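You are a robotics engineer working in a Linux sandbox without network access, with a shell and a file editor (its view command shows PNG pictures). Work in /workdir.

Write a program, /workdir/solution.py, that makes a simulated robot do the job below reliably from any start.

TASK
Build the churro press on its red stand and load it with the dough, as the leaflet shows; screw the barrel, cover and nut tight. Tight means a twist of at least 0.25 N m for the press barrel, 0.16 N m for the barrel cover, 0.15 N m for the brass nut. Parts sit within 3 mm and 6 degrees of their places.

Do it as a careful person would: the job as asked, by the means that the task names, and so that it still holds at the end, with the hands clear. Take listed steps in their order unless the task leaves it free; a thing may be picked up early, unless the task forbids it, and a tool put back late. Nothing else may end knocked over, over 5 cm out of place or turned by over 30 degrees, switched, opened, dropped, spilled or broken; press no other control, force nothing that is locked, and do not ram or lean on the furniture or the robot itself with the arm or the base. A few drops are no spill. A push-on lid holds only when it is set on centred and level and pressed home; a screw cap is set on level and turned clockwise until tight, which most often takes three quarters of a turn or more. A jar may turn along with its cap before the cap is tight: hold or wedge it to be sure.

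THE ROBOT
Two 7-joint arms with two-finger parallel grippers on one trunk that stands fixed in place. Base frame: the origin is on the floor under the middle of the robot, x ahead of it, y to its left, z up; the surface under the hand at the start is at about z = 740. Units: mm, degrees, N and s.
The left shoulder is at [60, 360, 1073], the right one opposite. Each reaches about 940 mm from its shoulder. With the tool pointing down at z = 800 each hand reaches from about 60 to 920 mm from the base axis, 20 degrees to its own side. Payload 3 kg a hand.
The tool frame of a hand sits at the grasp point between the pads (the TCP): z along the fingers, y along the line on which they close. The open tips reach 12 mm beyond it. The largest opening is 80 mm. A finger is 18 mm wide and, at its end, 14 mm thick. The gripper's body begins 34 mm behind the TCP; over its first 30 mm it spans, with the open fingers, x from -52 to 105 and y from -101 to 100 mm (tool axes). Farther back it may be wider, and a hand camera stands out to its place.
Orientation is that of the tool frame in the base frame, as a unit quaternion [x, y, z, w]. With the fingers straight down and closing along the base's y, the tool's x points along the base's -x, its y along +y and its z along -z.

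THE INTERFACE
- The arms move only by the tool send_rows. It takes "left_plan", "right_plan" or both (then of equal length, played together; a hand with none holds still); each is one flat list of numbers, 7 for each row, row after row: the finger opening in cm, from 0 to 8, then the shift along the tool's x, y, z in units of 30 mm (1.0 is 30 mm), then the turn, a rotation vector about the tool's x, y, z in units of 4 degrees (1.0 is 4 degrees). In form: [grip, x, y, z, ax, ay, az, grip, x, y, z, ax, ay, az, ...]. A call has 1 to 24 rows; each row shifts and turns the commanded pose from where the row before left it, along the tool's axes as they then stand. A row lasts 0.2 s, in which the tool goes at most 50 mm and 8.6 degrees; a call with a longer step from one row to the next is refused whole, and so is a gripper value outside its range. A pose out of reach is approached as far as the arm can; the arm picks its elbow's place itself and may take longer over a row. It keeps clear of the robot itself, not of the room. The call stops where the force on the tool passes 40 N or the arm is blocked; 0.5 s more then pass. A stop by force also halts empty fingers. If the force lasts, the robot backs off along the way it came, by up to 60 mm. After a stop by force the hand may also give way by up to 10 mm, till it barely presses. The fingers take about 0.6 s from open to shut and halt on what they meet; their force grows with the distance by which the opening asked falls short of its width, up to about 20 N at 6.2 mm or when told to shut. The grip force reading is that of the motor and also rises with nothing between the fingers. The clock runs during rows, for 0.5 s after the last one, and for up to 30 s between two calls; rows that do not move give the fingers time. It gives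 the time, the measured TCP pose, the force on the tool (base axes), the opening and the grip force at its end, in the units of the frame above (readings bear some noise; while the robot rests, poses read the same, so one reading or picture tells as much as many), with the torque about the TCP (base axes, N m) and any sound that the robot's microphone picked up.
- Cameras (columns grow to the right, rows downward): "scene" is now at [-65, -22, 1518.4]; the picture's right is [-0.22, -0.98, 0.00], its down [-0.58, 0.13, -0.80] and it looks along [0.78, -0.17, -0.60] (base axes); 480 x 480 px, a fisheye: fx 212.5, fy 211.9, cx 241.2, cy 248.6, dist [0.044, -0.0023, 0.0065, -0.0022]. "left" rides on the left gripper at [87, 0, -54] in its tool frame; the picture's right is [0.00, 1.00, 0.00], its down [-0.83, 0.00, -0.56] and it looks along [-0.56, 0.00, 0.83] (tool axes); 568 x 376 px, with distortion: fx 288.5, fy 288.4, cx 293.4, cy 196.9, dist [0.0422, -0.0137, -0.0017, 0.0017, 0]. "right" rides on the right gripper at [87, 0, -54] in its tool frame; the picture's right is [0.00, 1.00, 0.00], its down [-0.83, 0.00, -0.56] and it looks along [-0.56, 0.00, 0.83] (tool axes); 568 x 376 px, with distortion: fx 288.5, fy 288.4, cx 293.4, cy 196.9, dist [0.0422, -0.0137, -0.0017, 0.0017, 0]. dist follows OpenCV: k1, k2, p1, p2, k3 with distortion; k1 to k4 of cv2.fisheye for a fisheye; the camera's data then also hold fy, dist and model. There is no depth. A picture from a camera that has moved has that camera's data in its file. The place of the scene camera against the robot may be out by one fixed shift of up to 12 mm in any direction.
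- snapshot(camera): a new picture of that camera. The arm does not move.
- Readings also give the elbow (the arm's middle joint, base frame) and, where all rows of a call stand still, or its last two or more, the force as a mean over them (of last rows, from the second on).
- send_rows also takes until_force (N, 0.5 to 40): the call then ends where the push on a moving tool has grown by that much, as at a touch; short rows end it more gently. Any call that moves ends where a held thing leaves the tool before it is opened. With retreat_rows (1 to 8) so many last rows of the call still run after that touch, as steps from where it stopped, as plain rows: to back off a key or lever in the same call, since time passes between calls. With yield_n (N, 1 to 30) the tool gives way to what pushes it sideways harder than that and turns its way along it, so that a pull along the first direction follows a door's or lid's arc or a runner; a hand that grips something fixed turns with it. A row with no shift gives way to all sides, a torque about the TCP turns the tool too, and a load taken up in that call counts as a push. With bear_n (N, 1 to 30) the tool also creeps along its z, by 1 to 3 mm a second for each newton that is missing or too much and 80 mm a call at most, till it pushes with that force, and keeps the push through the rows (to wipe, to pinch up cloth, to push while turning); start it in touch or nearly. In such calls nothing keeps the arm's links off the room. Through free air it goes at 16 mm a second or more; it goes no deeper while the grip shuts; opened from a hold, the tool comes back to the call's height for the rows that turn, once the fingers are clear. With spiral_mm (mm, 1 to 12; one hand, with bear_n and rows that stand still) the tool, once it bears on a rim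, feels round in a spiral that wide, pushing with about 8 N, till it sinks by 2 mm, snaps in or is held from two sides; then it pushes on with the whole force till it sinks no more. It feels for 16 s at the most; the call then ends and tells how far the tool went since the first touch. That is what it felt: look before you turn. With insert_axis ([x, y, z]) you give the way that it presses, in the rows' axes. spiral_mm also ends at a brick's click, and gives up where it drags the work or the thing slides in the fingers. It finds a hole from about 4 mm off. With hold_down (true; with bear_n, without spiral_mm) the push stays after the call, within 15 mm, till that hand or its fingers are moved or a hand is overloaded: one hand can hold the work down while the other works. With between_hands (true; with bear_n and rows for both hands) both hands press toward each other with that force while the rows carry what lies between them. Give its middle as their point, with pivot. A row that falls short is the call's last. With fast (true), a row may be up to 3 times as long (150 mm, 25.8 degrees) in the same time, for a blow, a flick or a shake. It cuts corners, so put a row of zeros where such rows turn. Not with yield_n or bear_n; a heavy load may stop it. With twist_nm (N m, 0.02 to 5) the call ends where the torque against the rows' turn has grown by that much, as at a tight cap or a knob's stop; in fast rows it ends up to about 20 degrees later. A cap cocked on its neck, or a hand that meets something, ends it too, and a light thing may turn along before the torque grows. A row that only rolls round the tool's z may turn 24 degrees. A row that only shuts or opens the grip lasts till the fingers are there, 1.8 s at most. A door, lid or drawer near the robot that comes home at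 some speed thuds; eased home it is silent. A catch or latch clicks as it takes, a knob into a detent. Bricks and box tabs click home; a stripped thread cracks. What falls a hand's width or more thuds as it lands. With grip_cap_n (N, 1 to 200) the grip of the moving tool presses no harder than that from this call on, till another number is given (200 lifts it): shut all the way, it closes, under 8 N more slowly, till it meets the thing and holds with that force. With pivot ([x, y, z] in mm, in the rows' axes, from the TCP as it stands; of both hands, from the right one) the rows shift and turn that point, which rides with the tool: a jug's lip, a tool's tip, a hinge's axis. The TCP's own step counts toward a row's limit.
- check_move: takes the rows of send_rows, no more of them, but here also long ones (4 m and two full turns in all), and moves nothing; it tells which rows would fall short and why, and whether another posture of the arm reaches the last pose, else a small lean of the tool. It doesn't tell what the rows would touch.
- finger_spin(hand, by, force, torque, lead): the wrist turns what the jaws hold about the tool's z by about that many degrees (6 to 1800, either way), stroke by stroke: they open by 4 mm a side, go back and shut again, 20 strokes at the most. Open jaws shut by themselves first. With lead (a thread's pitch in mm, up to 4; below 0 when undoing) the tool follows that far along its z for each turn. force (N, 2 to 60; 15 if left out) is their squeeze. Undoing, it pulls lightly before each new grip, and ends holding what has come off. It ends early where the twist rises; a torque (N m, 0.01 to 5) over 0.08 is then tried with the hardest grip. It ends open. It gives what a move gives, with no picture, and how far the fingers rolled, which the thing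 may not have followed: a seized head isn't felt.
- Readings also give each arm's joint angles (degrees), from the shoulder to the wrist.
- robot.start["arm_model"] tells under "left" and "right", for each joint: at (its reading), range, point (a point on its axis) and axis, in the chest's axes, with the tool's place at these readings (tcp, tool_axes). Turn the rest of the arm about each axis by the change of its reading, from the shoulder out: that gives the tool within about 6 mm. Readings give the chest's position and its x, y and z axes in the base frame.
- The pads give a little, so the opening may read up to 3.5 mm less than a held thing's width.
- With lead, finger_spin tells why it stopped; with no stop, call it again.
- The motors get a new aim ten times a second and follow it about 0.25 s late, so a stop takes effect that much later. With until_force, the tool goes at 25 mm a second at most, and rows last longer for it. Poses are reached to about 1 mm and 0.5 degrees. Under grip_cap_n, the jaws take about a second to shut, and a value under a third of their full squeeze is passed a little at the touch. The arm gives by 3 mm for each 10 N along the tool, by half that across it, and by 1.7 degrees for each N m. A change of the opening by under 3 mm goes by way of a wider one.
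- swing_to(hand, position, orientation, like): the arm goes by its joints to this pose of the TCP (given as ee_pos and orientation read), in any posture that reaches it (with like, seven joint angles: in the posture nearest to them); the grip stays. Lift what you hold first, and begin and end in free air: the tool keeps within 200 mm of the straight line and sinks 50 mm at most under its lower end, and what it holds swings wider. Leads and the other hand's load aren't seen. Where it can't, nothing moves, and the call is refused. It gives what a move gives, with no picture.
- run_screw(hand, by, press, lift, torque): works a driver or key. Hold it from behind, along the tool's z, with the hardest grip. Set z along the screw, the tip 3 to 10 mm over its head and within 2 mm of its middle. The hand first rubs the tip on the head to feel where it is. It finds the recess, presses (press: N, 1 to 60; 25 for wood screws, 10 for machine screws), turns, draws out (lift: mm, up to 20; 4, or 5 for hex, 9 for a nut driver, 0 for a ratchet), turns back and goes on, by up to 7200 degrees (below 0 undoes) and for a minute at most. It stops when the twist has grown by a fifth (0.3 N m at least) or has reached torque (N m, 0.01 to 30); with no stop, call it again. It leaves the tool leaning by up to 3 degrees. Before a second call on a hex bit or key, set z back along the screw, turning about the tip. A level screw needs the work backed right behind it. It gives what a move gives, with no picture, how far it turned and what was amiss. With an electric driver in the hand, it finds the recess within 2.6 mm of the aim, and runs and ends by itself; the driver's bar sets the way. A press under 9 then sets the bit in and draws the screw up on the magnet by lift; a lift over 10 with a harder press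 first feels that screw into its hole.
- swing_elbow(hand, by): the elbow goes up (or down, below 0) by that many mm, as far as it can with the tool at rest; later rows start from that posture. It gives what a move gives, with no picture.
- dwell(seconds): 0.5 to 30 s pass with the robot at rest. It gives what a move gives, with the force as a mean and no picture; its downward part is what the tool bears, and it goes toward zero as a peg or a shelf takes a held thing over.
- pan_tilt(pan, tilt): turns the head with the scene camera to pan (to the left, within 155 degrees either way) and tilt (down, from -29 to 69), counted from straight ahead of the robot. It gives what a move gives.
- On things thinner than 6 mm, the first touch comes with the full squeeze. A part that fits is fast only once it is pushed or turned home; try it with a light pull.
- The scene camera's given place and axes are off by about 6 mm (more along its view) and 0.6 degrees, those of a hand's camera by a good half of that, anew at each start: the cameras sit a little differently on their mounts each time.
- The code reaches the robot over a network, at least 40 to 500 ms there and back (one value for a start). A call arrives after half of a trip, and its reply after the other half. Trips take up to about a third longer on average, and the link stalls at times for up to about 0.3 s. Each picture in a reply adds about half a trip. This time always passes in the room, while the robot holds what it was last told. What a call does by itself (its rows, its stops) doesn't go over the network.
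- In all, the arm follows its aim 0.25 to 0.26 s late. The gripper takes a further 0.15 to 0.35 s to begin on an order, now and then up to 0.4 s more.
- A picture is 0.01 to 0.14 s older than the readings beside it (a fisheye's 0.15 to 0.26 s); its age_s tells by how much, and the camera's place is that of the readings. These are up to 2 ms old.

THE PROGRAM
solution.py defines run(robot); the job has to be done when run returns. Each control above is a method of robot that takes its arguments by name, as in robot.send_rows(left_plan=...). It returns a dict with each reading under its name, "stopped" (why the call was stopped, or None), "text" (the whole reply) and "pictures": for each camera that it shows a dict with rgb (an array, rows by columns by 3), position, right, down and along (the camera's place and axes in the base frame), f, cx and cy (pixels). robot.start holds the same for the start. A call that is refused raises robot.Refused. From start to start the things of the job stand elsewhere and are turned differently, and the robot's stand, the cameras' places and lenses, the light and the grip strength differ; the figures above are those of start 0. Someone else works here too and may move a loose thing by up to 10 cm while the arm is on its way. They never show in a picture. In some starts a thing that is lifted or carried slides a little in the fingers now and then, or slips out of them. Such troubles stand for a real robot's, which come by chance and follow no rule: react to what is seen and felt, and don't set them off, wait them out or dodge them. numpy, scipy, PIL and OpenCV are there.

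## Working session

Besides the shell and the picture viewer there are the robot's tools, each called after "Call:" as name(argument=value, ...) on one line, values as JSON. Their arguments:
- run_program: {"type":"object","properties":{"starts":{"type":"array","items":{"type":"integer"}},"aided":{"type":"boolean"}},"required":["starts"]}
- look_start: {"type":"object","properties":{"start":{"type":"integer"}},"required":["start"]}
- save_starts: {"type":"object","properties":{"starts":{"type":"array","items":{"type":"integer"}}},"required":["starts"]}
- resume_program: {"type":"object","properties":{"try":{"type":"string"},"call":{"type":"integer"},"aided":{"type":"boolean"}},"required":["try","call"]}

Start 0 reads:
time: 0.0
left_ee_pos: [645.0, 112.3, 1047.2]
left_orientation: [0.0, 1.0, 0.0, 0.0]
left_force: [-0.6, 0.4, -0.6]
left_wrist_torque: [0.01, 0.01, 0.02]
left_opening: 79.9
left_grip_force: 0.1
left_joint angles: [18.5, 16.2, 4.9, 100.6, -1.5, 63.2, 24.0]
left_elbow: [214.1, 300.1, 1352.0]
right_ee_pos: [553.9, -258.6, 1027.7]
right_orientation: [0.0, 1.0, 0.0, 0.0]
right_force: [-0.6, 0.3, -0.1]
right_wrist_torque: [0.0, 0.02, -0.02]
right_opening: 80.1
right_grip_force: 0.0
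right_joint angles: [6.3, -4.6, 5.2, 130.7, 0.5, 53.9, 11.2]
right_elbow: [116.3, -344.3, 1395.4]
chest position: [0.1, -0.0, 1072.9]
chest axes: [[1.0, 0.0004, 0.0], [-0.0004, 1.0, 0.0], [0.0, 0.0, 1.0]]
head pan, tilt: [-12.5, 36.8]
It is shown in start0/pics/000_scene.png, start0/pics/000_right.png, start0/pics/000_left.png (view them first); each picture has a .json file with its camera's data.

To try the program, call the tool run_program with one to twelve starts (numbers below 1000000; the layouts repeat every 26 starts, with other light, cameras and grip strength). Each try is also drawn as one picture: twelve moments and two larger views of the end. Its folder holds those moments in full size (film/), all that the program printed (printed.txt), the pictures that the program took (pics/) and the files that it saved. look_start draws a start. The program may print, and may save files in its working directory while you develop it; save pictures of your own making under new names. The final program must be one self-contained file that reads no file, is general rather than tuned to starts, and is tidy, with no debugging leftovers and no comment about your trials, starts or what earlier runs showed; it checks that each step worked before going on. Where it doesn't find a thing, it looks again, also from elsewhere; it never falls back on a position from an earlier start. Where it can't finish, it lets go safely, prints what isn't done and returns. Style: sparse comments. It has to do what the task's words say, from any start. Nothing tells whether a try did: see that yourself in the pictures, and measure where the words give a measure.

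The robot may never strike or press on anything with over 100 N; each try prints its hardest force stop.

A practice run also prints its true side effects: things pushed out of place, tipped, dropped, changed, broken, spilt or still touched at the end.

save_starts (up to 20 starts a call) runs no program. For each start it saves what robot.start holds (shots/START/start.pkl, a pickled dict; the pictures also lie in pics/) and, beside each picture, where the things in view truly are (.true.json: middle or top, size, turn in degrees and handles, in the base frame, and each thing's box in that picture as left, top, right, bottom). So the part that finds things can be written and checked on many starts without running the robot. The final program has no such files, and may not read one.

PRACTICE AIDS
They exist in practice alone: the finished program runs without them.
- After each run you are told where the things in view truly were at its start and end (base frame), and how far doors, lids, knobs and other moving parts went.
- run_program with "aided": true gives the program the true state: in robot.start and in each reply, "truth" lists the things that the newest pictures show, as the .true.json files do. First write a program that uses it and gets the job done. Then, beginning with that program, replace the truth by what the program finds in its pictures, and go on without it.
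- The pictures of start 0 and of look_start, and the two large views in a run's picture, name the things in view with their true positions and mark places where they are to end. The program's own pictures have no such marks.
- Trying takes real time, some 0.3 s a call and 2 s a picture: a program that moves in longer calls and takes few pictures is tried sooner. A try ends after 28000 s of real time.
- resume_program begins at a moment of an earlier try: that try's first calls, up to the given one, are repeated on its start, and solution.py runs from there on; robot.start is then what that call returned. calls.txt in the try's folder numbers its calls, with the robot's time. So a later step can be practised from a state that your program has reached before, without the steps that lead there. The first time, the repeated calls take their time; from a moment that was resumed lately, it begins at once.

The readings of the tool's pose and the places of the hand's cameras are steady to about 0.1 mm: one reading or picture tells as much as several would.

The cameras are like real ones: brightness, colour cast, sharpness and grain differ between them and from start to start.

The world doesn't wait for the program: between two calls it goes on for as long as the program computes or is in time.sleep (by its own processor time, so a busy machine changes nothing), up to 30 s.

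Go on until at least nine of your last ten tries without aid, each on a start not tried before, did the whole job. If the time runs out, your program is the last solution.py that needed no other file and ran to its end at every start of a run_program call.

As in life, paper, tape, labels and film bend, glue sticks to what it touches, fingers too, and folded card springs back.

```bash
cd /workdir; ls -laR . | head -50; for f in start0/pics/*.json; do echo $f; cat $f; echo; done
```

```text
.:
total 16
drwxr-xr-x  4 agent agent 4096 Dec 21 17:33 .
drwxr-xr-x 22 root  root  4096 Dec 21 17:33 ..
drwxr-xr-x  2 agent agent 4096 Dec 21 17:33 pics
drwxr-xr-x  3 agent agent 4096 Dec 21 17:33 start0

./pics:
total 8
drwxr-xr-x 2 agent agent 4096 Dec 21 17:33 .
drwxr-xr-x 4 agent agent 4096 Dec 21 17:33 ..

./start0:
total 12
drwxr-xr-x 3 agent agent 4096 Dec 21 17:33 .
drwxr-xr-x 4 agent agent 4096 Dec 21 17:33 ..
drwxr-xr-x 2 agent agent 4096 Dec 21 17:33 pics

./start0/pics:
total 804
drwxr-xr-x 2 agent agent   4096 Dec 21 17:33 .
drwxr-xr-x 3 agent agent   4096 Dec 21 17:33 ..
-rw-r--r-- 1 agent agent    274 Jan  1  1970 000_left.json
-rw-r--r-- 1 agent agent 265937 Jan  1  1970 000_left.png
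-rw-r--r-- 1 agent agent    275 Jan  1  1970 000_right.json
-rw-r--r-- 1 agent agent 247194 Jan  1  1970 000_right.png
-rw-r--r-- 1 agent agent    273 Jan  1  1970 000_scene.json
-rw-r--r-- 1 agent agent 283531 Jan  1  1970 000_scene.png
start0/pics/000_left.json
{"position": [558.9, 112.2, 1100.5], "right": [-0.0008, 1.0, -0.0018], "down": [0.8268, 0.0017, 0.5625], "along": [0.5625, -0.0011, -0.8268], "f": 288.5, "cx": 293.4, "cy": 196.9, "fy": 288.4, "dist": [0.0422, -0.0137, -0.0017, 0.0017, 0], "model": "radial", "age_s": 0.025}
start0/pics/000_right.json
{"position": [466.8, -259.3, 1081.5], "right": [-0.0007, 1.0, -0.0019], "down": [0.8266, 0.0017, 0.5628], "along": [0.5628, -0.0012, -0.8266], "f": 288.5, "cx": 293.4, "cy": 196.9, "fy": 288.4, "dist": [0.0422, -0.0137, -0.0017, 0.0017, 0], "model": "radial", "age_s": 0.023}
start0/pics/000_scene.json
{"position": [-65.0, -22.0, 1518.4], "right": [-0.2164, -0.9763, 0.0], "down": [-0.5847, 0.1296, -0.8008], "along": [0.7819, -0.1733, -0.5989], "f": 212.5, "cx": 241.2, "cy": 248.6, "fy": 211.9, "dist": [0.044, -0.0023, 0.0065, -0.0022], "model": "fisheye", "age_s": 0.246}
```

View /workdir/start0/pics/000_scene.png

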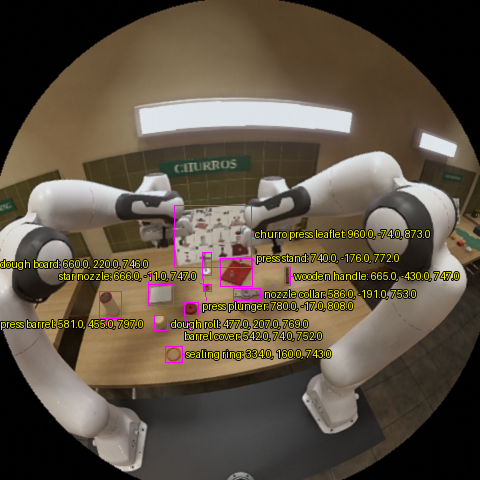

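View /workdir/start0/pics/000_right.png

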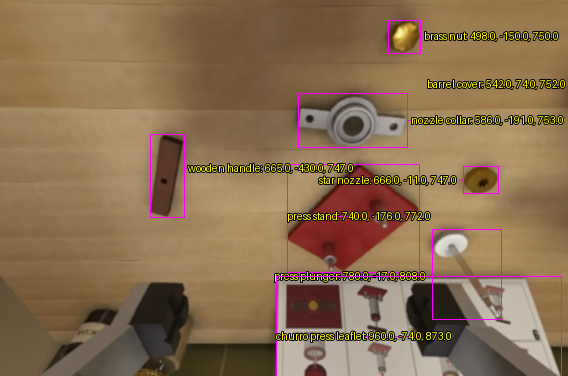

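View /workdir/start0/pics/000_left.png

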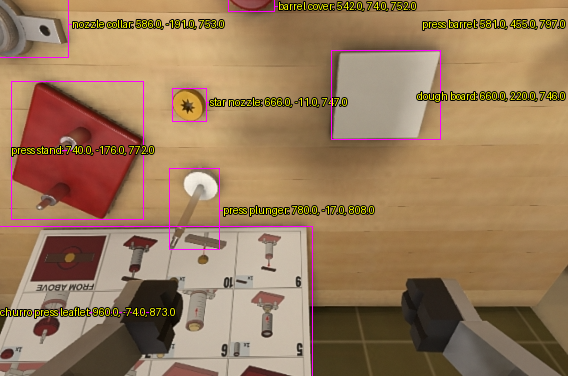

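Call:
save_starts(starts=[0,1,2,3,4,5,6,7,8,9,10,11,12])

```text
shots/0: start.pkl, pics/000_scene.true.json, pics/000_right.true.json, pics/000_left.true.json
shots/1: start.pkl, pics/000_scene.true.json, pics/000_right.true.json, pics/000_left.true.json
shots/2: start.pkl, pics/000_scene.true.json, pics/000_right.true.json, pics/000_left.true.json
shots/3: start.pkl, pics/000_scene.true.json, pics/000_right.true.json, pics/000_left.true.json
shots/4: start.pkl, pics/000_scene.true.json, pics/000_right.true.json, pics/000_left.true.json
shots/5: start.pkl, pics/000_scene.true.json, pics/000_right.true.json, pics/000_left.true.json
shots/6: start.pkl, pics/000_scene.true.json, pics/000_right.true.json, pics/000_left.true.json
shots/7: start.pkl, pics/000_scene.true.json, pics/000_right.true.json, pics/000_left.true.json
shots/8: start.pkl, pics/000_scene.true.json, pics/000_right.true.json, pics/000_left.true.json
shots/9: start.pkl, pics/000_scene.true.json, pics/000_right.true.json, pics/000_left.true.json
shots/10: start.pkl, pics/000_scene.true.json, pics/000_right.true.json, pics/000_left.true.json
shots/11: start.pkl, pics/000_scene.true.json, pics/000_right.true.json, pics/000_left.true.json
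shots/12: start.pkl, pics/000_scene.true.json, pics/000_right.true.json, pics/000_left.true.json
```

Call:
look_start(start=1)

```text
time: 0.0
left_ee_pos: [612.7, 289.8, 1006.2]
left_orientation: [0.0, 1.0, 0.0, 0.0]
left_force: [0.2, -0.4, -0.3]
left_wrist_torque: [0.04, -0.03, 0.01]
left_opening: 80.1
left_grip_force: 0.1
left_joint angles: [5.5, 5.7, 1.8, 121.5, -0.2, 52.9, 7.4]
left_elbow: [170.6, 346.0, 1380.3]
right_ee_pos: [579.6, -300.0, 1034.1]
right_orientation: [-0.001, 1.0, 0.0, 0.0]
right_force: [0.9, -0.5, 0.5]
right_wrist_torque: [0.01, -0.01, -0.01]
right_opening: 80.0
right_grip_force: 0.1
right_joint angles: [5.2, -1.9, 1.3, 126.5, 0.0, 55.3, 6.5]
right_elbow: [131.1, -351.2, 1390.8]
chest position: [-0.1, -0.1, 1072.9]
chest axes: [[1.0, 0.0004, 0.0], [-0.0004, 1.0, 0.0], [0.0, 0.0, 1.0]]
head pan, tilt: [-13.6, 33.8]
pictures: runs/002_start1/pics/000_scene.png, runs/002_start1/pics/000_right.png, runs/002_start1/pics/000_left.png
```

```bash
cd /workdir; ls shots/0 shots/0/pics; cat shots/0/pics/000_scene.true.json; echo; cat shots/0/pics/000_right.true.json; python3 -c "
import pickle
d=pickle.load(open('shots/0/start.pkl','rb'))
for k,v in d.items():
    if k=='pictures':
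        for c,p in v.items(): print(c,{a:(b if a!='rgb' else b.shape) for a,b in p.items()})
    else: print(k,repr(v))
"; nproc; free -g; python3 -V; pip list 2>/dev/null
```

```text
shots/0:
pics
start.pkl

shots/0/pics:
000_left.json
000_left.png
000_left.true.json
000_right.json
000_right.png
000_right.true.json
000_scene.json
000_scene.png
000_scene.true.json
{"time_s": 0.0, "things": [{"name": "press stand", "centre": [740.0, -176.0, 772.0], "size": [160.0, 120.0, 64.0], "yaw": 143.0, "tilt": 0, "foot_top_z": [740.0, 804.0], "box": [220, 258, 252, 286]}, {"name": "nozzle collar", "centre": [586.0, -191.0, 753.0], "size": [124.0, 60.0, 26.0], "yaw": 84.0, "tilt": 0, "foot_top_z": [740.0, 766.0], "box": [233, 288, 260, 300]}, {"name": "star nozzle", "centre": [666.0, -11.0, 747.0], "size": [36.0, 36.0, 14.0], "yaw": -59.0, "tilt": 0, "foot_top_z": [740.0, 754.0], "box": [203, 284, 211, 291]}, {"name": "sealing ring", "centre": [334.0, 160.0, 743.0], "size": [59.0, 59.0, 6.0], "yaw": 57.0, "tilt": 0, "foot_top_z": [740.0, 746.0], "box": [165, 346, 182, 362]}, {"name": "dough roll", "centre": [477.0, 207.0, 769.0], "size": [43.0, 43.0, 58.0], "yaw": 79.0, "tilt": 0, "foot_top_z": [740.0, 798.0], "box": [154, 315, 167, 330]}, {"name": "press plunger", "centre": [780.0, -17.0, 808.0], "size": [47.0, 47.0, 136.0], "yaw": 139.0, "tilt": 0, "foot_top_z": [740.0, 875.0], "box": [202, 252, 211, 275]}, {"name": "wooden handle", "centre": [665.0, -430.0, 747.0], "size": [120.0, 24.0, 14.0], "yaw": -21.0, "tilt": 0, "foot_top_z": [740.0, 754.0], "box": [285, 267, 290, 285]}, {"name": "press barrel", "centre": [581.0, 455.0, 797.0], "size": [62.0, 62.0, 114.0], "yaw": -177.0, "tilt": 0, "foot_top_z": [740.0, 854.0], "box": [99, 291, 121, 318]}, {"name": "barrel cover", "centre":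 [542.0, 74.0, 752.0], "size": [60.0, 60.0, 24.0], "yaw": -20.0, "tilt": 0, "foot_top_z": [740.0, 764.0], "box": [184, 302, 198, 315]}, {"name": "brass nut", "centre": [498.0, -150.0, 750.0], "size": [26.0, 26.0, 19.0], "yaw": -156.0, "tilt": 0, "foot_top_z": [740.0, 759.0]}, {"name": "dough board", "centre": [660.0, 220.0, 746.0], "size": [110.0, 100.0, 12.0], "yaw": -90.0, "tilt": 0, "foot_top_z": [740.0, 752.0], "box": [148, 284, 173, 305]}, {"name": "churro press leaflet", "centre": [960.0, -74.0, 873.0], "size": [420.0, 193.0, 265.0], "yaw": -90.0, "tilt": 0, "foot_top_z": [740.0, 1005.0], "box": [174, 205, 251, 267]}]}
{"time_s": 0.0, "things": [{"name": "press stand", "centre": [740.0, -176.0, 772.0], "size": [160.0, 120.0, 64.0], "yaw": 143.0, "tilt": 0, "foot_top_z": [740.0, 804.0], "box": [287, 164, 419, 272]}, {"name": "nozzle collar", "centre": [586.0, -191.0, 753.0], "size": [124.0, 60.0, 26.0], "yaw": 84.0, "tilt": 0, "foot_top_z": [740.0, 766.0], "box": [298, 93, 407, 147]}, {"name": "star nozzle", "centre": [666.0, -11.0, 747.0], "size": [36.0, 36.0, 14.0], "yaw": -59.0, "tilt": 0, "foot_top_z": [740.0, 754.0], "box": [463, 166, 498, 193]}, {"name": "sealing ring", "centre": [334.0, 160.0, 743.0], "size": [59.0, 59.0, 6.0], "yaw": 57.0, "tilt": 0, "foot_top_z": [740.0, 746.0]}, {"name": "dough roll", "centre": [477.0, 207.0, 769.0], "size": [43.0, 43.0, 58.0], "yaw": 79.0, "tilt": 0, "foot_top_z": [740.0, 798.0]}, {"name": "press plunger", "centre": [780.0, -17.0, 808.0], "size": [47.0, 47.0, 136.0], "yaw": 139.0, "tilt": 0, "foot_top_z": [740.0, 875.0], "box": [432, 229, 501, 319]}, {"name": "wooden handle", "centre": [665.0, -430.0, 747.0], "size": [120.0, 24.0, 14.0], "yaw": -21.0, "tilt": 0, "foot_top_z": [740.0, 754.0], "box": [150, 134, 184, 217]},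 {"name": "press barrel", "centre": [581.0, 455.0, 797.0], "size": [62.0, 62.0, 114.0], "yaw": -177.0, "tilt": 0, "foot_top_z": [740.0, 854.0]}, {"name": "barrel cover", "centre": [542.0, 74.0, 752.0], "size": [60.0, 60.0, 24.0], "yaw": -20.0, "tilt": 0, "foot_top_z": [740.0, 764.0], "box": [575, 60, 598, 112]}, {"name": "brass nut", "centre": [498.0, -150.0, 750.0], "size": [26.0, 26.0, 19.0], "yaw": -156.0, "tilt": 0, "foot_top_z": [740.0, 759.0], "box": [388, 20, 420, 53]}, {"name": "dough board", "centre": [660.0, 220.0, 746.0], "size": [110.0, 100.0, 12.0], "yaw": -90.0, "tilt": 0, "foot_top_z": [740.0, 752.0]}, {"name": "churro press leaflet", "centre": [960.0, -74.0, 873.0], "size": [420.0, 193.0, 265.0], "yaw": -90.0, "tilt": 0, "foot_top_z": [740.0, 1005.0], "box": [276, 276, 561, 397]}]}stopped None
text 'time: 0.0\nleft_ee_pos: [645.0, 112.3, 1047.2]\nleft_orientation: [0.0, 1.0, 0.0, 0.0]\nleft_force: [-0.6, 0.4, -0.6]\nleft_wrist_torque: [0.01, 0.01, 0.02]\nleft_opening: 79.9\nleft_grip_force: 0.1\nleft_joint angles: [18.5, 16.2, 4.9, 100.6, -1.5, 63.2, 24.0]\nleft_elbow: [214.1, 300.1, 1352.0]\nright_ee_pos: [553.9, -258.6, 1027.7]\nright_orientation: [0.0, 1.0, 0.0, 0.0]\nright_force: [-0.6, 0.3, -0.1]\nright_wrist_torque: [0.0, 0.02, -0.02]\nright_opening: 80.1\nright_grip_force: 0.0\nright_joint angles: [6.3, -4.6, 5.2, 130.7, 0.5, 53.9, 11.2]\nright_elbow: [116.3, -344.3, 1395.4]\nchest position: [0.1, -0.0, 1072.9]\nchest axes: [[1.0, 0.0004, 0.0], [-0.0004, 1.0, 0.0], [0.0, 0.0, 1.0]]\nhead pan, tilt: [-12.5, 36.8]'
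time 0.0
left_ee_pos [645.0, 112.3, 1047.2]
left_orientation [0.0, 1.0, 0.0, 0.0]
left_force [-0.6, 0.4, -0.6]
left_wrist_torque [0.01, 0.01, 0.02]
left_opening 79.9
left_grip_force 0.1
left_joint angles [18.5, 16.2, 4.9, 100.6, -1.5, 63.2, 24.0]
left_elbow [214.1, 300.1, 1352.0]
right_ee_pos [553.9, -258.6, 1027.7]
right_orientation [0.0, 1.0, 0.0, 0.0]
right_force [-0.6, 0.3, -0.1]
right_wrist_torque [0.0, 0.02, -0.02]
right_opening 80.1
right_grip_force 0.0
right_joint angles [6.3, -4.6, 5.2, 130.7, 0.5, 53.9, 11.2]
right_elbow [116.3, -344.3, 1395.4]
chest position [0.1, -0.0, 1072.9]
chest axes [[1.0, 0.0004, 0.0], [-0.0004, 1.0, 0.0], [0.0, 0.0, 1.0]]
head pan, tilt [-12.5, 36.8]
scene {'position': array([ -65. ,  -22. , 1518.4]), 'right': array([-0.2164, -0.9763,  0.    ]), 'down': array([-0.5847,  0.1296, -0.8008]), 'along': array([ 0.7819, -0.1733, -0.5989]), 'f': 212.5, 'cx': 241.2, 'cy': 248.6, 'fy': 211.9, 'dist': array([ 0.044 , -0.0023,  0.0065, -0.0022]), 'model': 'fisheye', 'age_s': 0.246, 'rgb': (480, 480, 3)}
right {'position': array([ 466.8, -259.3, 1081.5]), 'right': array([-7.0e-04,  1.0e+00, -1.9e-03]), 'down': array([0.8266, 0.0017, 0.5628]), 'along': array([ 0.5628, -0.0012, -0.8266]), 'f': 288.5, 'cx': 293.4, 'cy': 196.9, 'fy': 288.4, 'dist': array([ 0.0422, -0.0137, -0.0017,  0.0017,  0.    ]), 'model': 'radial', 'age_s': 0.023, 'rgb': (376, 568, 3)}
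left {'position': array([ 558.9,  112.2, 1100.5]), 'right': array([-8.0e-04,  1.0e+00, -1.8e-03]), 'down': array([0.8268, 0.0017, 0.5625]), 'along': array([ 0.5625, -0.0011, -0.8268]), 'f': 288.5, 'cx': 293.4, 'cy': 196.9, 'fy': 288.4, 'dist': array([ 0.0422, -0.0137, -0.0017,  0.0017,  0.    ]), 'model': 'radial', 'age_s': 0.025, 'rgb': (376, 568, 3)}
arm_model {'left': {'at': [18.54, 16.24, 4.92, 100.58, -1.54, 63.25, 23.98], 'range': [[-164.0, 164.0], [-99.0, 99.0], [-164.0, 164.0], [6.0, 174.0], [-164.0, 164.0], [-33.0, 179.0], [-209.0, 119.0]], 'point': [[60.0, 360.0, 0.0], [60.0, 360.0, 0.0], [143.8, 331.9, 303.4], [216.4, 300.1, 280.4], [564.6, 147.9, 181.1], [564.6, 147.9, 181.1], [645.0, 112.1, 74.1]], 'axis': [[0.0, 0.0, -1.0], [0.3179, 0.9481, 0.0], [-0.2652, 0.0889, -0.9601], [0.3948, 0.9185, -0.024], [-0.816, 0.3625, 0.4503], [0.406, 0.9139, 0.0], [0.0001, -0.0001, 1.0]], 'slides': [False, False, False, False, False, False, False], 'tcp': [645.0, 112.2, -25.9], 'tool_axes': [[-1.0, -0.0004, 0.0001], [-0.0004, 1.0, 0.0001], [-0.0001, 0.0001, -1.0]]}, 'right': {'at': [6.32, -4.55, 5.19, 130.68, 0.51, 53.85, 11.17], 'range': [[-164.0, 164.0], [-99.0, 99.0], [-164.0, 164.0], [6.0, 174.0], [-164.0, 164.0], [-33.0, 179.0], [-209.0, 119.0]], 'point': [[60.0, -360.0, 0.0], [60.0, -360.0, 0.0], [35.1, -362.8, 315.0], [115.7, -346.3, 321.5], [467.5, -276.0, 161.7], [467.5, -276.0, 161.7], [553.8, -258.9, 54.7]], 'axis': [[0.0, 0.0, 1.0], [-0.11, 0.9939, 0.0], [-0.0789, -0.0087, 0.9968], [-0.1992, 0.9799, -0.0072], [0.7922, 0.1567, -0.5898], [-0.194, 0.981, 0.0], [0.0001, 0.0, -1.0]], 'slides': [False, False, False, False, False, False, False], 'tcp': [553.8, -258.9, -45.3], 'tool_axes': [[-1.0, -0.0003, -0.0001], [-0.0003, 1.0, 0.0], [0.0001, 0.0, -1.0]]}}
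2
               total        used        free      shared  buff/cache   available
Mem:               3           0           3           0           0           3
Swap:              0           0           0
Python 3.13.15
```

View /workdir/runs/002_start1/pics/000_scene.png

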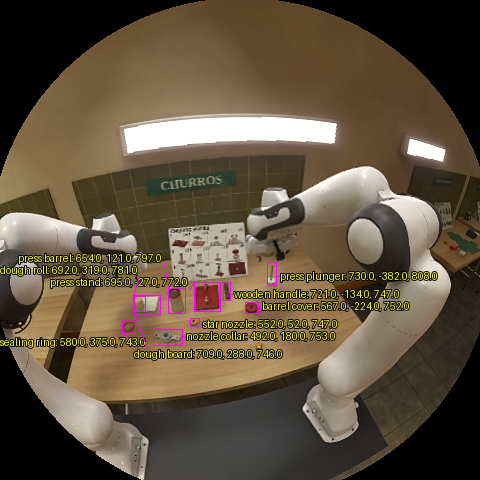

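Call:
save_starts(starts=[13,14,15,16,17,18,19,20,21,22,23,24,25])

```text
shots/13: start.pkl, pics/000_scene.true.json, pics/000_right.true.json, pics/000_left.true.json
shots/14: start.pkl, pics/000_scene.true.json, pics/000_right.true.json, pics/000_left.true.json
shots/15: start.pkl, pics/000_scene.true.json, pics/000_right.true.json, pics/000_left.true.json
shots/16: start.pkl, pics/000_scene.true.json, pics/000_right.true.json, pics/000_left.true.json
shots/17: start.pkl, pics/000_scene.true.json, pics/000_right.true.json, pics/000_left.true.json
shots/18: start.pkl, pics/000_scene.true.json, pics/000_right.true.json, pics/000_left.true.json
shots/19: start.pkl, pics/000_scene.true.json, pics/000_right.true.json, pics/000_left.true.json
shots/20: start.pkl, pics/000_scene.true.json, pics/000_right.true.json, pics/000_left.true.json
shots/21: start.pkl, pics/000_scene.true.json, pics/000_right.true.json, pics/000_left.true.json
shots/22: start.pkl, pics/000_scene.true.json, pics/000_right.true.json, pics/000_left.true.json
shots/23: start.pkl, pics/000_scene.true.json, pics/000_right.true.json, pics/000_left.true.json
shots/24: start.pkl, pics/000_scene.true.json, pics/000_right.true.json, pics/000_left.true.json
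shots/25: start.pkl, pics/000_scene.true.json, pics/000_right.true.json, pics/000_left.true.json
```

```bash
cd /workdir; cat > layouts.py <<'E'
import json,pickle,sys
for s in range(26):
    T={}
    for c in ['scene','left','right']:
        for t in json.load(open(f'shots/{s}/pics/000_{c}.true.json'))['things']:
            T[t['name']]=t
    d=pickle.load(open(f'shots/{s}/start.pkl','rb'))
    print(s,'L',d['left_ee_pos'],'R',d['right_ee_pos'],d['head pan, tilt'], d['pictures']['scene']['position'])
    print('   ','; '.join(f"{n.split()[-1]} {t['centre'][0]:.0f},{t['centre'][1]:.0f},{t['foot_top_z'][0]:.0f} y{t['yaw']:.0f}"+(f" t{t['tilt']}" if t['tilt'] else '') for n,t in T.items()))
    if s==0: S0={n:t['size'] for n,t in T.items()}
    for n,t in T.items():
        if n not in S0 or t['size']!=S0[n]: print('      size',n,t['size'])
E
python3 layouts.py; python3 -c "
import cv2,scipy,numpy,PIL;print(cv2.__version__,scipy.__version__,numpy.__version__,PIL.__version__)
import matplotlib"
```

```text
0 L [645.0, 112.3, 1047.2] R [553.9, -258.6, 1027.7] [-12.5, 36.8] [ -65.   -22.  1518.4]
    stand 740,-176,740 y143; collar 586,-191,740 y84; nozzle 666,-11,740 y-59; ring 334,160,740 y57; roll 477,207,740 y79; plunger 780,-17,740 y139; handle 665,-430,740 y-21; barrel 581,455,740 y-177; cover 542,74,740 y-20; nut 498,-150,740 y-156; board 660,220,740 y-90; leaflet 960,-74,740 y-90
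1 L [612.7, 289.8, 1006.2] R [579.6, -300.0, 1034.1] [-13.6, 33.8] [ -63.4  -24.4 1523.8]
    stand 695,-27,740 y174; collar 492,180,740 y-107; nozzle 552,52,740 y-163; ring 580,375,740 y47; roll 692,319,752 y40; plunger 730,-382,740 y-10; handle 721,-134,740 y176; barrel 654,121,740 y-72; cover 567,-224,740 y127; board 709,288,740 y-97
2 L [637.7, 18.6, 981.6] R [518.9, -460.0, 984.8] [-1.3, 34.8] [ -61.2   -2.3 1522. ]
    stand 487,-185,740 y78; collar 664,4,740 y7; nozzle 547,36,740 y123; ring 568,174,740 y164; roll 540,-44,740 y31; plunger 800,9,740 y107; handle 632,-288,740 y141; barrel 748,-189,740 y154; cover 688,-511,740 y-67; nut 511,-312,740 y46; board 710,170,740 y-90; leaflet 960,-67,740 y-87
3 L [654.7, 226.5, 1075.1] R [481.5, -212.9, 1088.1] [-3.6, 50.9] [ -76.7   -5.5 1495. ]
    stand 532,-123,740 y-94; collar 562,78,740 y177; nozzle 619,313,740 y-3; ring 428,65,740 y-172; roll 611,384,740 y29; plunger 734,-74,740 y-135; handle 449,-364,740 y31; barrel 767,50,740 y-8; cover 733,-385,740 y155; nut 657,-284,740 y-7; board 710,220,740 y-90
4 L [602.9, 171.9, 1087.5] R [495.1, -283.7, 1071.1] [1.3, 52.3] [ -78.3    1.9 1493. ]
    stand 676,-67,740 y-91; collar 796,100,740 y17; nozzle 784,-39,740 y-64; ring 602,199,740 y-19; roll 626,244,740 y-46; plunger 540,-139,740 y124; handle 756,-248,740 y-113; barrel 533,-45,740 y138; cover 543,63,740 y157; nut 490,-338,740 y-48; board 710,220,740 y-90
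5 L [623.4, 287.7, 1034.4] R [649.6, -180.7, 1077.5] [11.6, 52.2] [ -79.9   17.3 1493.1]
    stand 752,11,740 y-114; collar 563,102,740 y-50; nozzle 405,120,740 y24; ring 678,478,740 y143; roll 478,444,740 y53; plunger 771,-138,740 y116; handle 714,-285,740 y-59; barrel 546,293,740 y64; cover 512,-142,740 y33; nut 656,-380,740 y11; board 660,320,740 y-90
6 L [565.3, 340.8, 1014.0] R [560.2, -220.4, 987.9] [-13.6, 37.9] [ -66.4  -23.6 1516.4]
    stand 759,73,740 y177; collar 476,244,740 y24; nozzle 481,11,740 y-157; ring 472,382,740 y54; roll 603,441,740 y65; plunger 765,-62,740 y69; handle 580,-239,740 y-166; barrel 825,376,740 y169; cover 564,0,740 y-114; nut 711,-289,740 y42; board 710,320,740 y-90
7 L [481.8, 192.0, 1047.0] R [548.0, -230.6, 1075.6] [4.5, 51.0] [ -77.     6.9 1494.8]
    stand 588,21,740 y53; collar 768,2,740 y-112; nozzle 757,320,740 y170; ring 437,198,740 y-9; roll 513,276,740 y-71; plunger 768,-204,740 y179; handle 474,-385,740 y126; barrel 537,369,740 y-77; cover 596,-309,740 y-109; nut 563,-193,740 y41; board 710,220,740 y-90
8 L [594.3, 342.2, 982.6] R [594.4, -224.8, 1084.4] [-13.3, 27.9] [ -59.8  -24.6 1534.6]
    stand 722,1,740 y55; collar 580,239,740 y-88; nozzle 670,161,740 y86; ring 483,427,740 y26; roll 601,361,740 y-107; plunger 869,-191,740 y12; handle 574,-286,740 y-87; barrel 499,-6,740 y-118; cover 481,133,740 y42; nut 694,-185,740 y83; board 710,320,740 y-90
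9 L [496.6, 199.6, 1031.8] R [506.1, -173.3, 1064.9] [6.2, 50.9] [ -77.1    9.4 1495. ]
    stand 526,-90,740 y-135; collar 558,194,740 y80; nozzle 792,69,740 y40; ring 633,411,740 y2; roll 554,367,740 y153; plunger 713,4,740 y149; handle 709,-322,740 y-84; barrel 697,176,740 y146; cover 546,68,740 y-161; nut 764,-279,740 y-35; board 760,320,740 y-90
10 L [553.7, 230.5, 1021.0] R [623.9, -263.4, 1071.5] [6.4, 43.4] [ -69.    10.7 1507. ]
    stand 746,-28,740 y38; collar 555,168,740 y-90; nozzle 478,80,740 y52; ring 664,389,740 y3; roll 473,253,740 y-94; plunger 489,-76,740 y69; handle 611,-343,740 y-77; barrel 646,130,740 y100; cover 598,44,740 y92; nut 704,-171,740 y102; board 660,270,740 y-90
11 L [541.3, 145.5, 998.4] R [567.3, -268.5, 1088.8] [8.2, 49.2] [ -75.5   12.6 1497.6]
    stand 764,-207,740 y146; collar 559,376,740 y-159; nozzle 724,-5,740 y-120; ring 393,156,740 y112; roll 819,372,736 y0 t90; plunger 609,-208,740 y-13; handle 476,-364,740 y-173; barrel 521,103,740 y-100; cover 627,-34,740 y48; nut 580,-501,740 y-4; board 796,240,740 y-66
12 L [437.5, 294.5, 1046.6] R [522.5, -184.2, 995.2] [0.1, 49.1] [-7.4400e+01  1.0000e-01  1.4979e+03]
    stand 610,23,740 y-92; collar 711,193,740 y-6; nozzle 478,116,740 y-120; ring 496,358,740 y83; roll 886,346,736 y-68 t90; plunger 604,-129,740 y-56; handle 809,-174,740 y-59; barrel 617,319,740 y-161; cover 783,99,740 y-152; nut 793,-49,740 y-176
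13 L [535.6, 188.6, 1059.5] R [497.9, -248.1, 1084.6] [-9.8, 40.7] [ -67.3  -16.7 1511.6]
    stand 697,44,740 y0; collar 550,-152,740 y158; nozzle 719,328,740 y-108; ring 524,326,740 y100; roll 566,249,740 y-164; plunger 702,-455,740 y-45; handle 602,-318,740 y-162; barrel 483,128,740 y-126; cover 423,-237,740 y-12; nut 406,-425,740 y148; board 660,220,740 y-90
14 L [601.7, 250.4, 981.3] R [525.3, -210.1, 1040.4] [-0.4, 55.6] [-8.2500e+01 -6.0000e-01  1.4881e+03]
    stand 620,20,740 y-90; collar 544,229,740 y-93; nozzle 764,372,740 y91; ring 363,115,740 y-48; roll 497,46,740 y77; plunger 671,-127,740 y138; handle 449,-142,740 y136; barrel 746,-8,740 y-96; cover 625,-354,740 y61; nut 643,-202,740 y-23; board 660,320,740 y-90
15 L [417.0, 320.3, 1025.9] R [558.3, -116.0, 1008.0] [3.9, 53.2] [ -79.6    5.8 1491.5]
    stand 586,-36,740 y-148; collar 481,145,740 y6; nozzle 506,404,740 y64; ring 666,477,740 y-83; roll 707,484,738 y-168 t15; plunger 767,-94,740 y175; handle 601,-254,740 y-72; barrel 738,241,740 y168; cover 662,110,740 y82; nut 701,-255,740 y37; board 710,370,740 y-90
16 L [529.6, 215.2, 1019.1] R [501.8, -154.5, 982.5] [5.0, 52.0] [ -78.2    7.4 1493.4]
    stand 586,45,740 y-96; collar 406,27,740 y69; nozzle 482,447,740 y21; ring 528,246,740 y-47; roll 704,166,731 y-169 t90; plunger 470,-342,740 y-94; handle 582,-327,740 y-86; barrel 742,-19,740 y136; cover 596,-168,740 y-29; nut 498,-179,740 y47; board 662,296,740 y-109
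17 L [551.1, 145.3, 1052.8] R [468.0, -282.7, 1001.4] [5.1, 52.4] [ -78.7    7.7 1492.8]
    stand 725,-130,740 y169; collar 461,4,740 y145; nozzle 585,-143,740 y159; ring 564,367,740 y-137; roll 752,158,740 y83; plunger 578,-19,740 y43; handle 660,-311,740 y-84; barrel 698,48,740 y60; cover 483,-186,740 y-44; nut 598,-274,740 y-37; board 660,170,740 y-90
18 L [657.5, 233.1, 1079.8] R [510.2, -157.2, 1010.0] [30.1, 43.9] [ -81.8   47.6 1506.1]
    stand 453,-3,740 y107; collar 439,185,740 y116; nozzle 756,109,740 y122; roll 650,251,731 y-120 t90; plunger 639,18,740 y51; handle 434,-248,740 y-174; barrel 408,312,740 y-91; cover 638,-89,740 y35; nut 454,-150,740 y26; board 569,344,740 y-120; leaflet 916,136,740 y-95
19 L [432.0, 306.5, 1044.5] R [499.3, -139.4, 1060.4] [-12.8, 51.5] [ -79.4  -19.3 1494.2]
    stand 487,126,740 y-166; collar 687,6,740 y134; nozzle 645,242,740 y19; ring 588,321,740 y-73; roll 764,261,740 y-40; plunger 722,141,740 y-158; handle 740,-235,740 y-69; barrel 803,54,740 y-81; cover 560,-58,740 y-125; nut 510,-282,740 y37; board 710,370,740 y-90
20 L [523.7, 226.9, 1083.6] R [507.1, -218.0, 1032.7] [-1.2, 39.8] [ -65.1   -2.  1513.1]
    stand 547,-41,740 y-141; collar 619,237,740 y-93; nozzle 754,-17,740 y-83; ring 477,417,740 y40; roll 765,348,752 y-29; plunger 723,-95,740 y1; handle 834,-52,740 y-92; barrel 720,144,740 y-16; cover 648,-253,740 y147; nut 503,-284,740 y52; board 775,306,740 y-104
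21 L [410.6, 317.3, 1015.3] R [665.7, -145.2, 1027.1] [1.7, 54.7] [ -81.3    2.4 1489.4]
    stand 719,33,740 y84; collar 556,141,740 y-135; nozzle 516,310,740 y-32; ring 512,510,740 y7; roll 614,477,740 y-60; plunger 476,-357,740 y105; handle 712,-150,740 y-68; barrel 679,171,740 y-165; cover 403,37,740 y11; nut 513,-18,740 y-86; board 660,370,740 y-90; leaflet 912,155,740 y-93; jar 990,-350,740 y-98
      size cinnamon sugar jar [90.0, 90.0, 130.0]
22 L [640.0, 130.5, 996.4] R [471.6, -265.3, 1070.7] [-13.9, 45.1] [ -72.9  -22.5 1504.3]
    stand 485,-114,740 y-85; collar 505,93,740 y-85; nozzle 444,295,740 y-38; ring 633,365,740 y51; roll 756,172,731 y-61 t90; plunger 706,-21,740 y-146; handle 581,-379,740 y-106; barrel 446,210,740 y-82; cover 604,-218,740 y75; nut 670,-111,740 y39; board 652,142,740 y-58; leaflet 935,-64,740 y-90
23 L [548.0, 407.4, 1075.4] R [686.0, -138.1, 1078.0] [1.8, 39.7] [ -65.1    3.1 1513.4]
    stand 744,149,740 y-5; collar 517,23,740 y51; nozzle 412,227,740 y1; ring 750,444,740 y120; roll 591,419,740 y179; plunger 427,-124,740 y-174; handle 767,-152,740 y-116; barrel 510,215,740 y-69; cover 645,-201,740 y105; nut 609,-325,740 y148; board 660,320,740 y-90; leaflet 948,-3,740 y-91
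24 L [541.4, 257.1, 1030.3] R [651.9, -210.9, 1037.1] [1.8, 38.1] [ -63.7    3.1 1516.1]
    stand 558,-16,740 y-86; collar 604,267,740 y66; nozzle 510,144,740 y56; ring 428,322,740 y64; roll 772,268,752 y-139; plunger 685,41,740 y148; handle 671,-302,740 y122; barrel 695,473,740 y-167; cover 775,-22,740 y-33; nut 764,-419,740 y-78; board 765,313,740 y-88; leaflet 957,-11,740 y-93
25 L [624.7, 203.9, 999.1] R [605.6, -304.1, 1040.3] [-1.3, 55.2] [ -82.    -1.9 1488.7]
    stand 661,-92,740 y-91; collar 452,204,740 y-18; nozzle 573,83,740 y-95; ring 514,-61,740 y163; roll 715,230,740 y27; plunger 452,-367,740 y97; handle 512,-152,740 y23; barrel 673,-240,740 y-139; cover 558,-268,740 y7; nut 596,-632,740 y58; board 710,120,740 y-90
4.12.0 1.16.1 2.3.5 12.3.0Traceback (most recent call last):
  File "<string>", line 3, in <module>
    import matplotlib
ModuleNotFoundError: No module named 'matplotlib'
```

```bash
cd /workdir; cat > lib0.py <<'E'
import numpy as np, cv2, pickle, time
from scipy.spatial.transform import Rotation as Rot
np.set_printoptions(precision=2, suppress=True, linewidth=200)
def Rz(a): return Rot.from_euler('z',a,degrees=True).as_matrix()
def Ry(a): return Rot.from_euler('y',a,degrees=True).as_matrix()
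def Rx(a): return Rot.from_euler('x',a,degrees=True).as_matrix()
DOWN=np.diag([-1.,1,-1])
CAM=np.array([87.,0,-54]); CAM_ALONG=np.array([-0.5625,0,0.8268])
class Bot:
    def __init__(s,robot):
        s.r=robot; s.last=robot.start; s.g={h:robot.start[h+'_opening'] for h in('left','right')}
        s.g={h:min(80,max(0,v)) for h,v in s.g.items()}
    def pose(s,h):
        return np.array(s.last[h+'_ee_pos'],float), Rot.from_quat(s.last[h+'_orientation']).as_matrix()
    def rows(s,h,p,R,step=45,turn=8,n=None):
        p0,R0=s.pose(h)
        if R is None: R=R0
        rv=Rot.from_matrix(R0.T@R).as_rotvec(degrees=True); d=np.array(p)-p0
        n=n or max(1,int(np.ceil(max(np.linalg.norm(d)/step,np.linalg.norm(rv)/turn))))
        out=[]
        for i in range(n):
            Ri=R0@Rot.from_rotvec(rv*i/n,degrees=True).as_matrix()
            out.append([s.g[h]/10,*(Ri.T@d/n/30),*(rv/n/4)])
        return out
    def send(s,h,rows,**k):
        for i in range(0,len(rows),24):
            s.last=s.r.send_rows(**{h+'_plan':[float(x) for r in rows[i:i+24] for x in r]},**k)
            if s.last['stopped']: print('stopped',s.last['stopped']); break
        return s.last
    def move(s,h,p,R=None,step=45,turn=8,n=None,**k):
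        r=s.send(h,s.rows(h,p,R,step,turn,n),**k)
        p1,R1=s.pose(h)
        print('move',h,np.array(p),'err',p1-p, 'rot',0 if R is None else round(Rot.from_matrix(R1.T@R).magnitude()*57.3,2),'F',r[h+'_force'],'j',r[h+'_joint angles'],'t',r['time'],'pics',list(r.get('pictures',{})))
        return r
    def grip(s,h,w,**k):
        s.g[h]=w
        r=s.send(h,[[w/10,0,0,0,0,0,0]],**k)
        print('grip',h,w,r[h+'_opening'],r[h+'_grip_force'])
        return r
    def look(s,h,target,dist,R):
        cam=np.array(target)-R@CAM_ALONG*dist
        s.move(h,cam-R@CAM,R)
        return s.r.snapshot(camera=h)
E
cat > ex1.py <<'E'
def run(robot):
    b=Bot(robot)
    b.move('left',[500,350,1050],DOWN)
    print(b.last['text'])
    R=Ry(-20)@DOWN
    r=b.look('right',[950,-74,875],300,R)
    print(r['text'], r.keys())
    for y in (30,-74,-180):
        for (x,z) in ((990,930),(920,830)):
            b.look('right',[x,y,z],190,R)
E
cat lib0.py ex1.py > solution.py
```

```text
(no output)
```

Call:
run_program(starts=[0], aided=true)

```text
start 0: the program ran to its end; ended at 16 s after 15 calls; force stops 0; side effects: none; picture: runs/004_start0/film.png
truly, at the start (base frame, mm): press stand middle [740.0, -176.0, 772.0], turned 143.0 degrees; nozzle collar middle [586.0, -191.0, 753.0], turned 84.0 degrees; star nozzle middle [666.0, -11.0, 747.0], turned -59.0 degrees; sealing ring middle [334.0, 160.0, 743.0], turned 57.0 degrees; dough roll middle [477.0, 207.0, 769.0], turned 79.0 degrees; press plunger middle [780.0, -17.0, 808.0], turned 139.0 degrees; wooden handle middle [665.0, -430.0, 747.0], turned -21.0 degrees; press barrel middle [581.0, 455.0, 797.0], turned -177.0 degrees; barrel cover middle [542.0, 74.0, 752.0], turned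 -20.0 degrees; brass nut middle [498.0, -150.0, 750.0], turned -156.0 degrees; dough board middle [660.0, 220.0, 746.0], turned -90.0 degrees; churro press leaflet middle [960.0, -74.0, 873.0], turned -90.0 degrees
truly, at the end (base frame, mm): press stand middle [740.0, -176.0, 772.0], turned 143.0 degrees; nozzle collar middle [586.0, -191.0, 753.0], turned 84.0 degrees; star nozzle middle [666.0, -11.0, 747.0], turned -59.0 degrees; sealing ring middle [334.0, 160.0, 743.0], turned 57.0 degrees; dough roll middle [477.0, 207.0, 769.0], turned 79.0 degrees; press plunger middle [780.0, -17.0, 808.0], turned 139.0 degrees; wooden handle middle [665.0, -430.0, 747.0], turned -21.0 degrees; press barrel middle [581.0, 455.0, 797.0], turned -177.0 degrees; barrel cover middle [542.0, 74.0, 752.0], turned -20.0 degrees; churro press leaflet middle [960.0, -74.0, 873.0], turned -90.0 degrees; cinnamon sugar jar middle [990.0, -500.0, 805.0], turned -98.0 degrees; dough board middle [660.0, 220.0, 746.0], turned -90.0 degrees
move left [ 500  350 1050] err [-0.1  0.6 -2.3] rot 0.26 F [0.3, -0.6, -0.7] j [6.8, -17.1, -5.5, 140.8, -1.8, 56.1, 2.6] t 2.1 pics []
time: 2.1
left_ee_pos: [499.9, 350.6, 1047.7]
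left_orientation: [0.0, 1.0, -0.002, 0.001]
left_force: [0.3, -0.6, -0.7]
left_wrist_torque: [0.04, 0.0, 0.02]
left_opening: 79.9
left_grip_force: 0.0
left_joint angles: [6.8, -17.1, -5.5, 140.8, -1.8, 56.1, 2.6]
left_elbow: [45.0, 371.0, 1398.1]
right_ee_pos: [553.8, -258.8, 1027.4]
right_orientation: [0.0, 1.0, 0.0, 0.0]
right_force: [0.0, -0.1, -0.6]
right_wrist_torque: [0.01, 0.0, 0.01]
right_opening: 80.1
right_grip_force: 0.2
right_joint angles: [6.3, -4.5, 5.2, 130.7, 0.5, 53.9, 11.2]
right_elbow: [116.3, -344.3, 1395.4]
left joints allow a turn about the tool's z of: [250.0, -120.0]
chest position: [0.3, -0.1, 1072.9]
chest axes: [[1.0, 0.0, -0.0002], [0.0, 1.0, 0.0001], [0.0002, -0.0001, 1.0]]
head pan, tilt: [-12.5, 36.8]
move right [ 806.81  -74.   1029.38] err [-0.61  0.    1.92] rot 0.47 F [0.4, 0.3, 1.2] j [18.3, 39.5, 5.6, 72.2, -14.1, 51.0, 29.3] t 4.2 pics []
taken dict_keys(['stopped', 'text', 'taken', 'truth', 'pictures'])
move right [ 936.06   30.   1020.08] err [-81.86 -64.9    6.42] rot 0.19 F [0.0, -0.9, -0.5] j [22.5, 65.1, 4.6, 28.0, -13.0, 68.8, 26.5] t 6.4 pics []
move right [866.06  30.   920.08] err [-11.86 -61.2   97.82] rot 0.19 F [0.0, -0.4, 0.1] j [22.9, 66.3, 4.3, 27.0, -12.8, 68.6, 26.7] t 7.7 pics []
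move right [ 936.06  -74.   1020.08] err [-81.76  42.4   -2.48] rot 0.19 F [-0.6, -0.2, 0.6] j [24.1, 65.3, -0.2, 28.9, -8.4, 67.5, 26.0] t 9.3 pics []
move right [866.06 -74.   920.08] err [-0.36  0.    1.02] rot 0.23 F [-0.4, -0.6, 0.5] j [20.7, 61.6, -0.1, 49.8, -8.8, 50.0, 25.1] t 11.0 pics []
move right [ 936.06 -180.   1020.08] err [-42.66  63.9  -60.98] rot 0.04 F [-0.2, -1.1, -0.6] j [17.2, 69.7, 0.4, 29.5, -7.1, 61.8, 19.6] t 12.7 pics []
move right [ 866.06 -180.    920.08] err [0.44 0.6  0.22] rot 0.12 F [0.6, -0.4, 0.1] j [14.5, 51.9, -2.0, 67.6, -4.6, 41.1, 16.4] t 15.2 pics []
```

```bash
cd /workdir; ls runs/004_start0 runs/004_start0/*/; cat runs/004_start0/calls.txt | cut -c1-200; cat > up.py <<'E'
import sys,cv2
def up(src,dst,k=3,box=None,flip=True):
    im=cv2.imread(src)
    if flip: im=im[::-1,::-1]
    if box: im=im[box[1]:box[3],box[0]:box[2]]
    cv2.imwrite(dst,cv2.resize(im,None,fx=k,fy=k,interpolation=cv2.INTER_CUBIC))
if __name__=='__main__':
    a=sys.argv
    up(a[1],a[2],float(a[3]) if len(a)>3 else 3,[int(x) for x in a[4:8]] if len(a)>4 else None)
E
mkdir -p v; for f in runs/004_start0/pics/*right.png; do python3 up.py $f v/a_$(basename $f) 2.5; done; ls v
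```

```text
runs/004_start0:
calls.txt
film
film.png
pics
printed.txt
solution.py

runs/004_start0/film/:
00_0s.png
01_0s.png
02_6s.png
03_6s.png
04_6s.png
05_6s.png
06_13s.png
07_13s.png
08_13s.png
09_13s.png
10_16s.png
11_16s.png

runs/004_start0/pics/:
000_left.json
000_left.png
000_right.json
000_right.png
000_scene.json
000_scene.png
003_right.json
003_right.png
006_right.json
006_right.png
008_right.json
008_right.png
010_right.json
010_right.png
012_right.json
012_right.png
015_right.json
015_right.png
017_right.json
017_right.png
1 2.1 s send_rows
2 4.2 s send_rows
3 4.4 s snapshot
4 6.4 s send_rows
5 6.6 s snapshot
6 7.7 s send_rows
7 8.0 s snapshot
8 9.3 s send_rows
9 9.5 s snapshot
10 11.0 s send_rows
11 11.2 s snapshot
12 12.7 s send_rows
13 12.9 s snapshot
14 15.2 s send_rows
15 15.4 s snapshot
a_000_right.png
a_003_right.png
a_006_right.png
a_008_right.png
a_010_right.png
a_012_right.png
a_015_right.png
a_017_right.png
```

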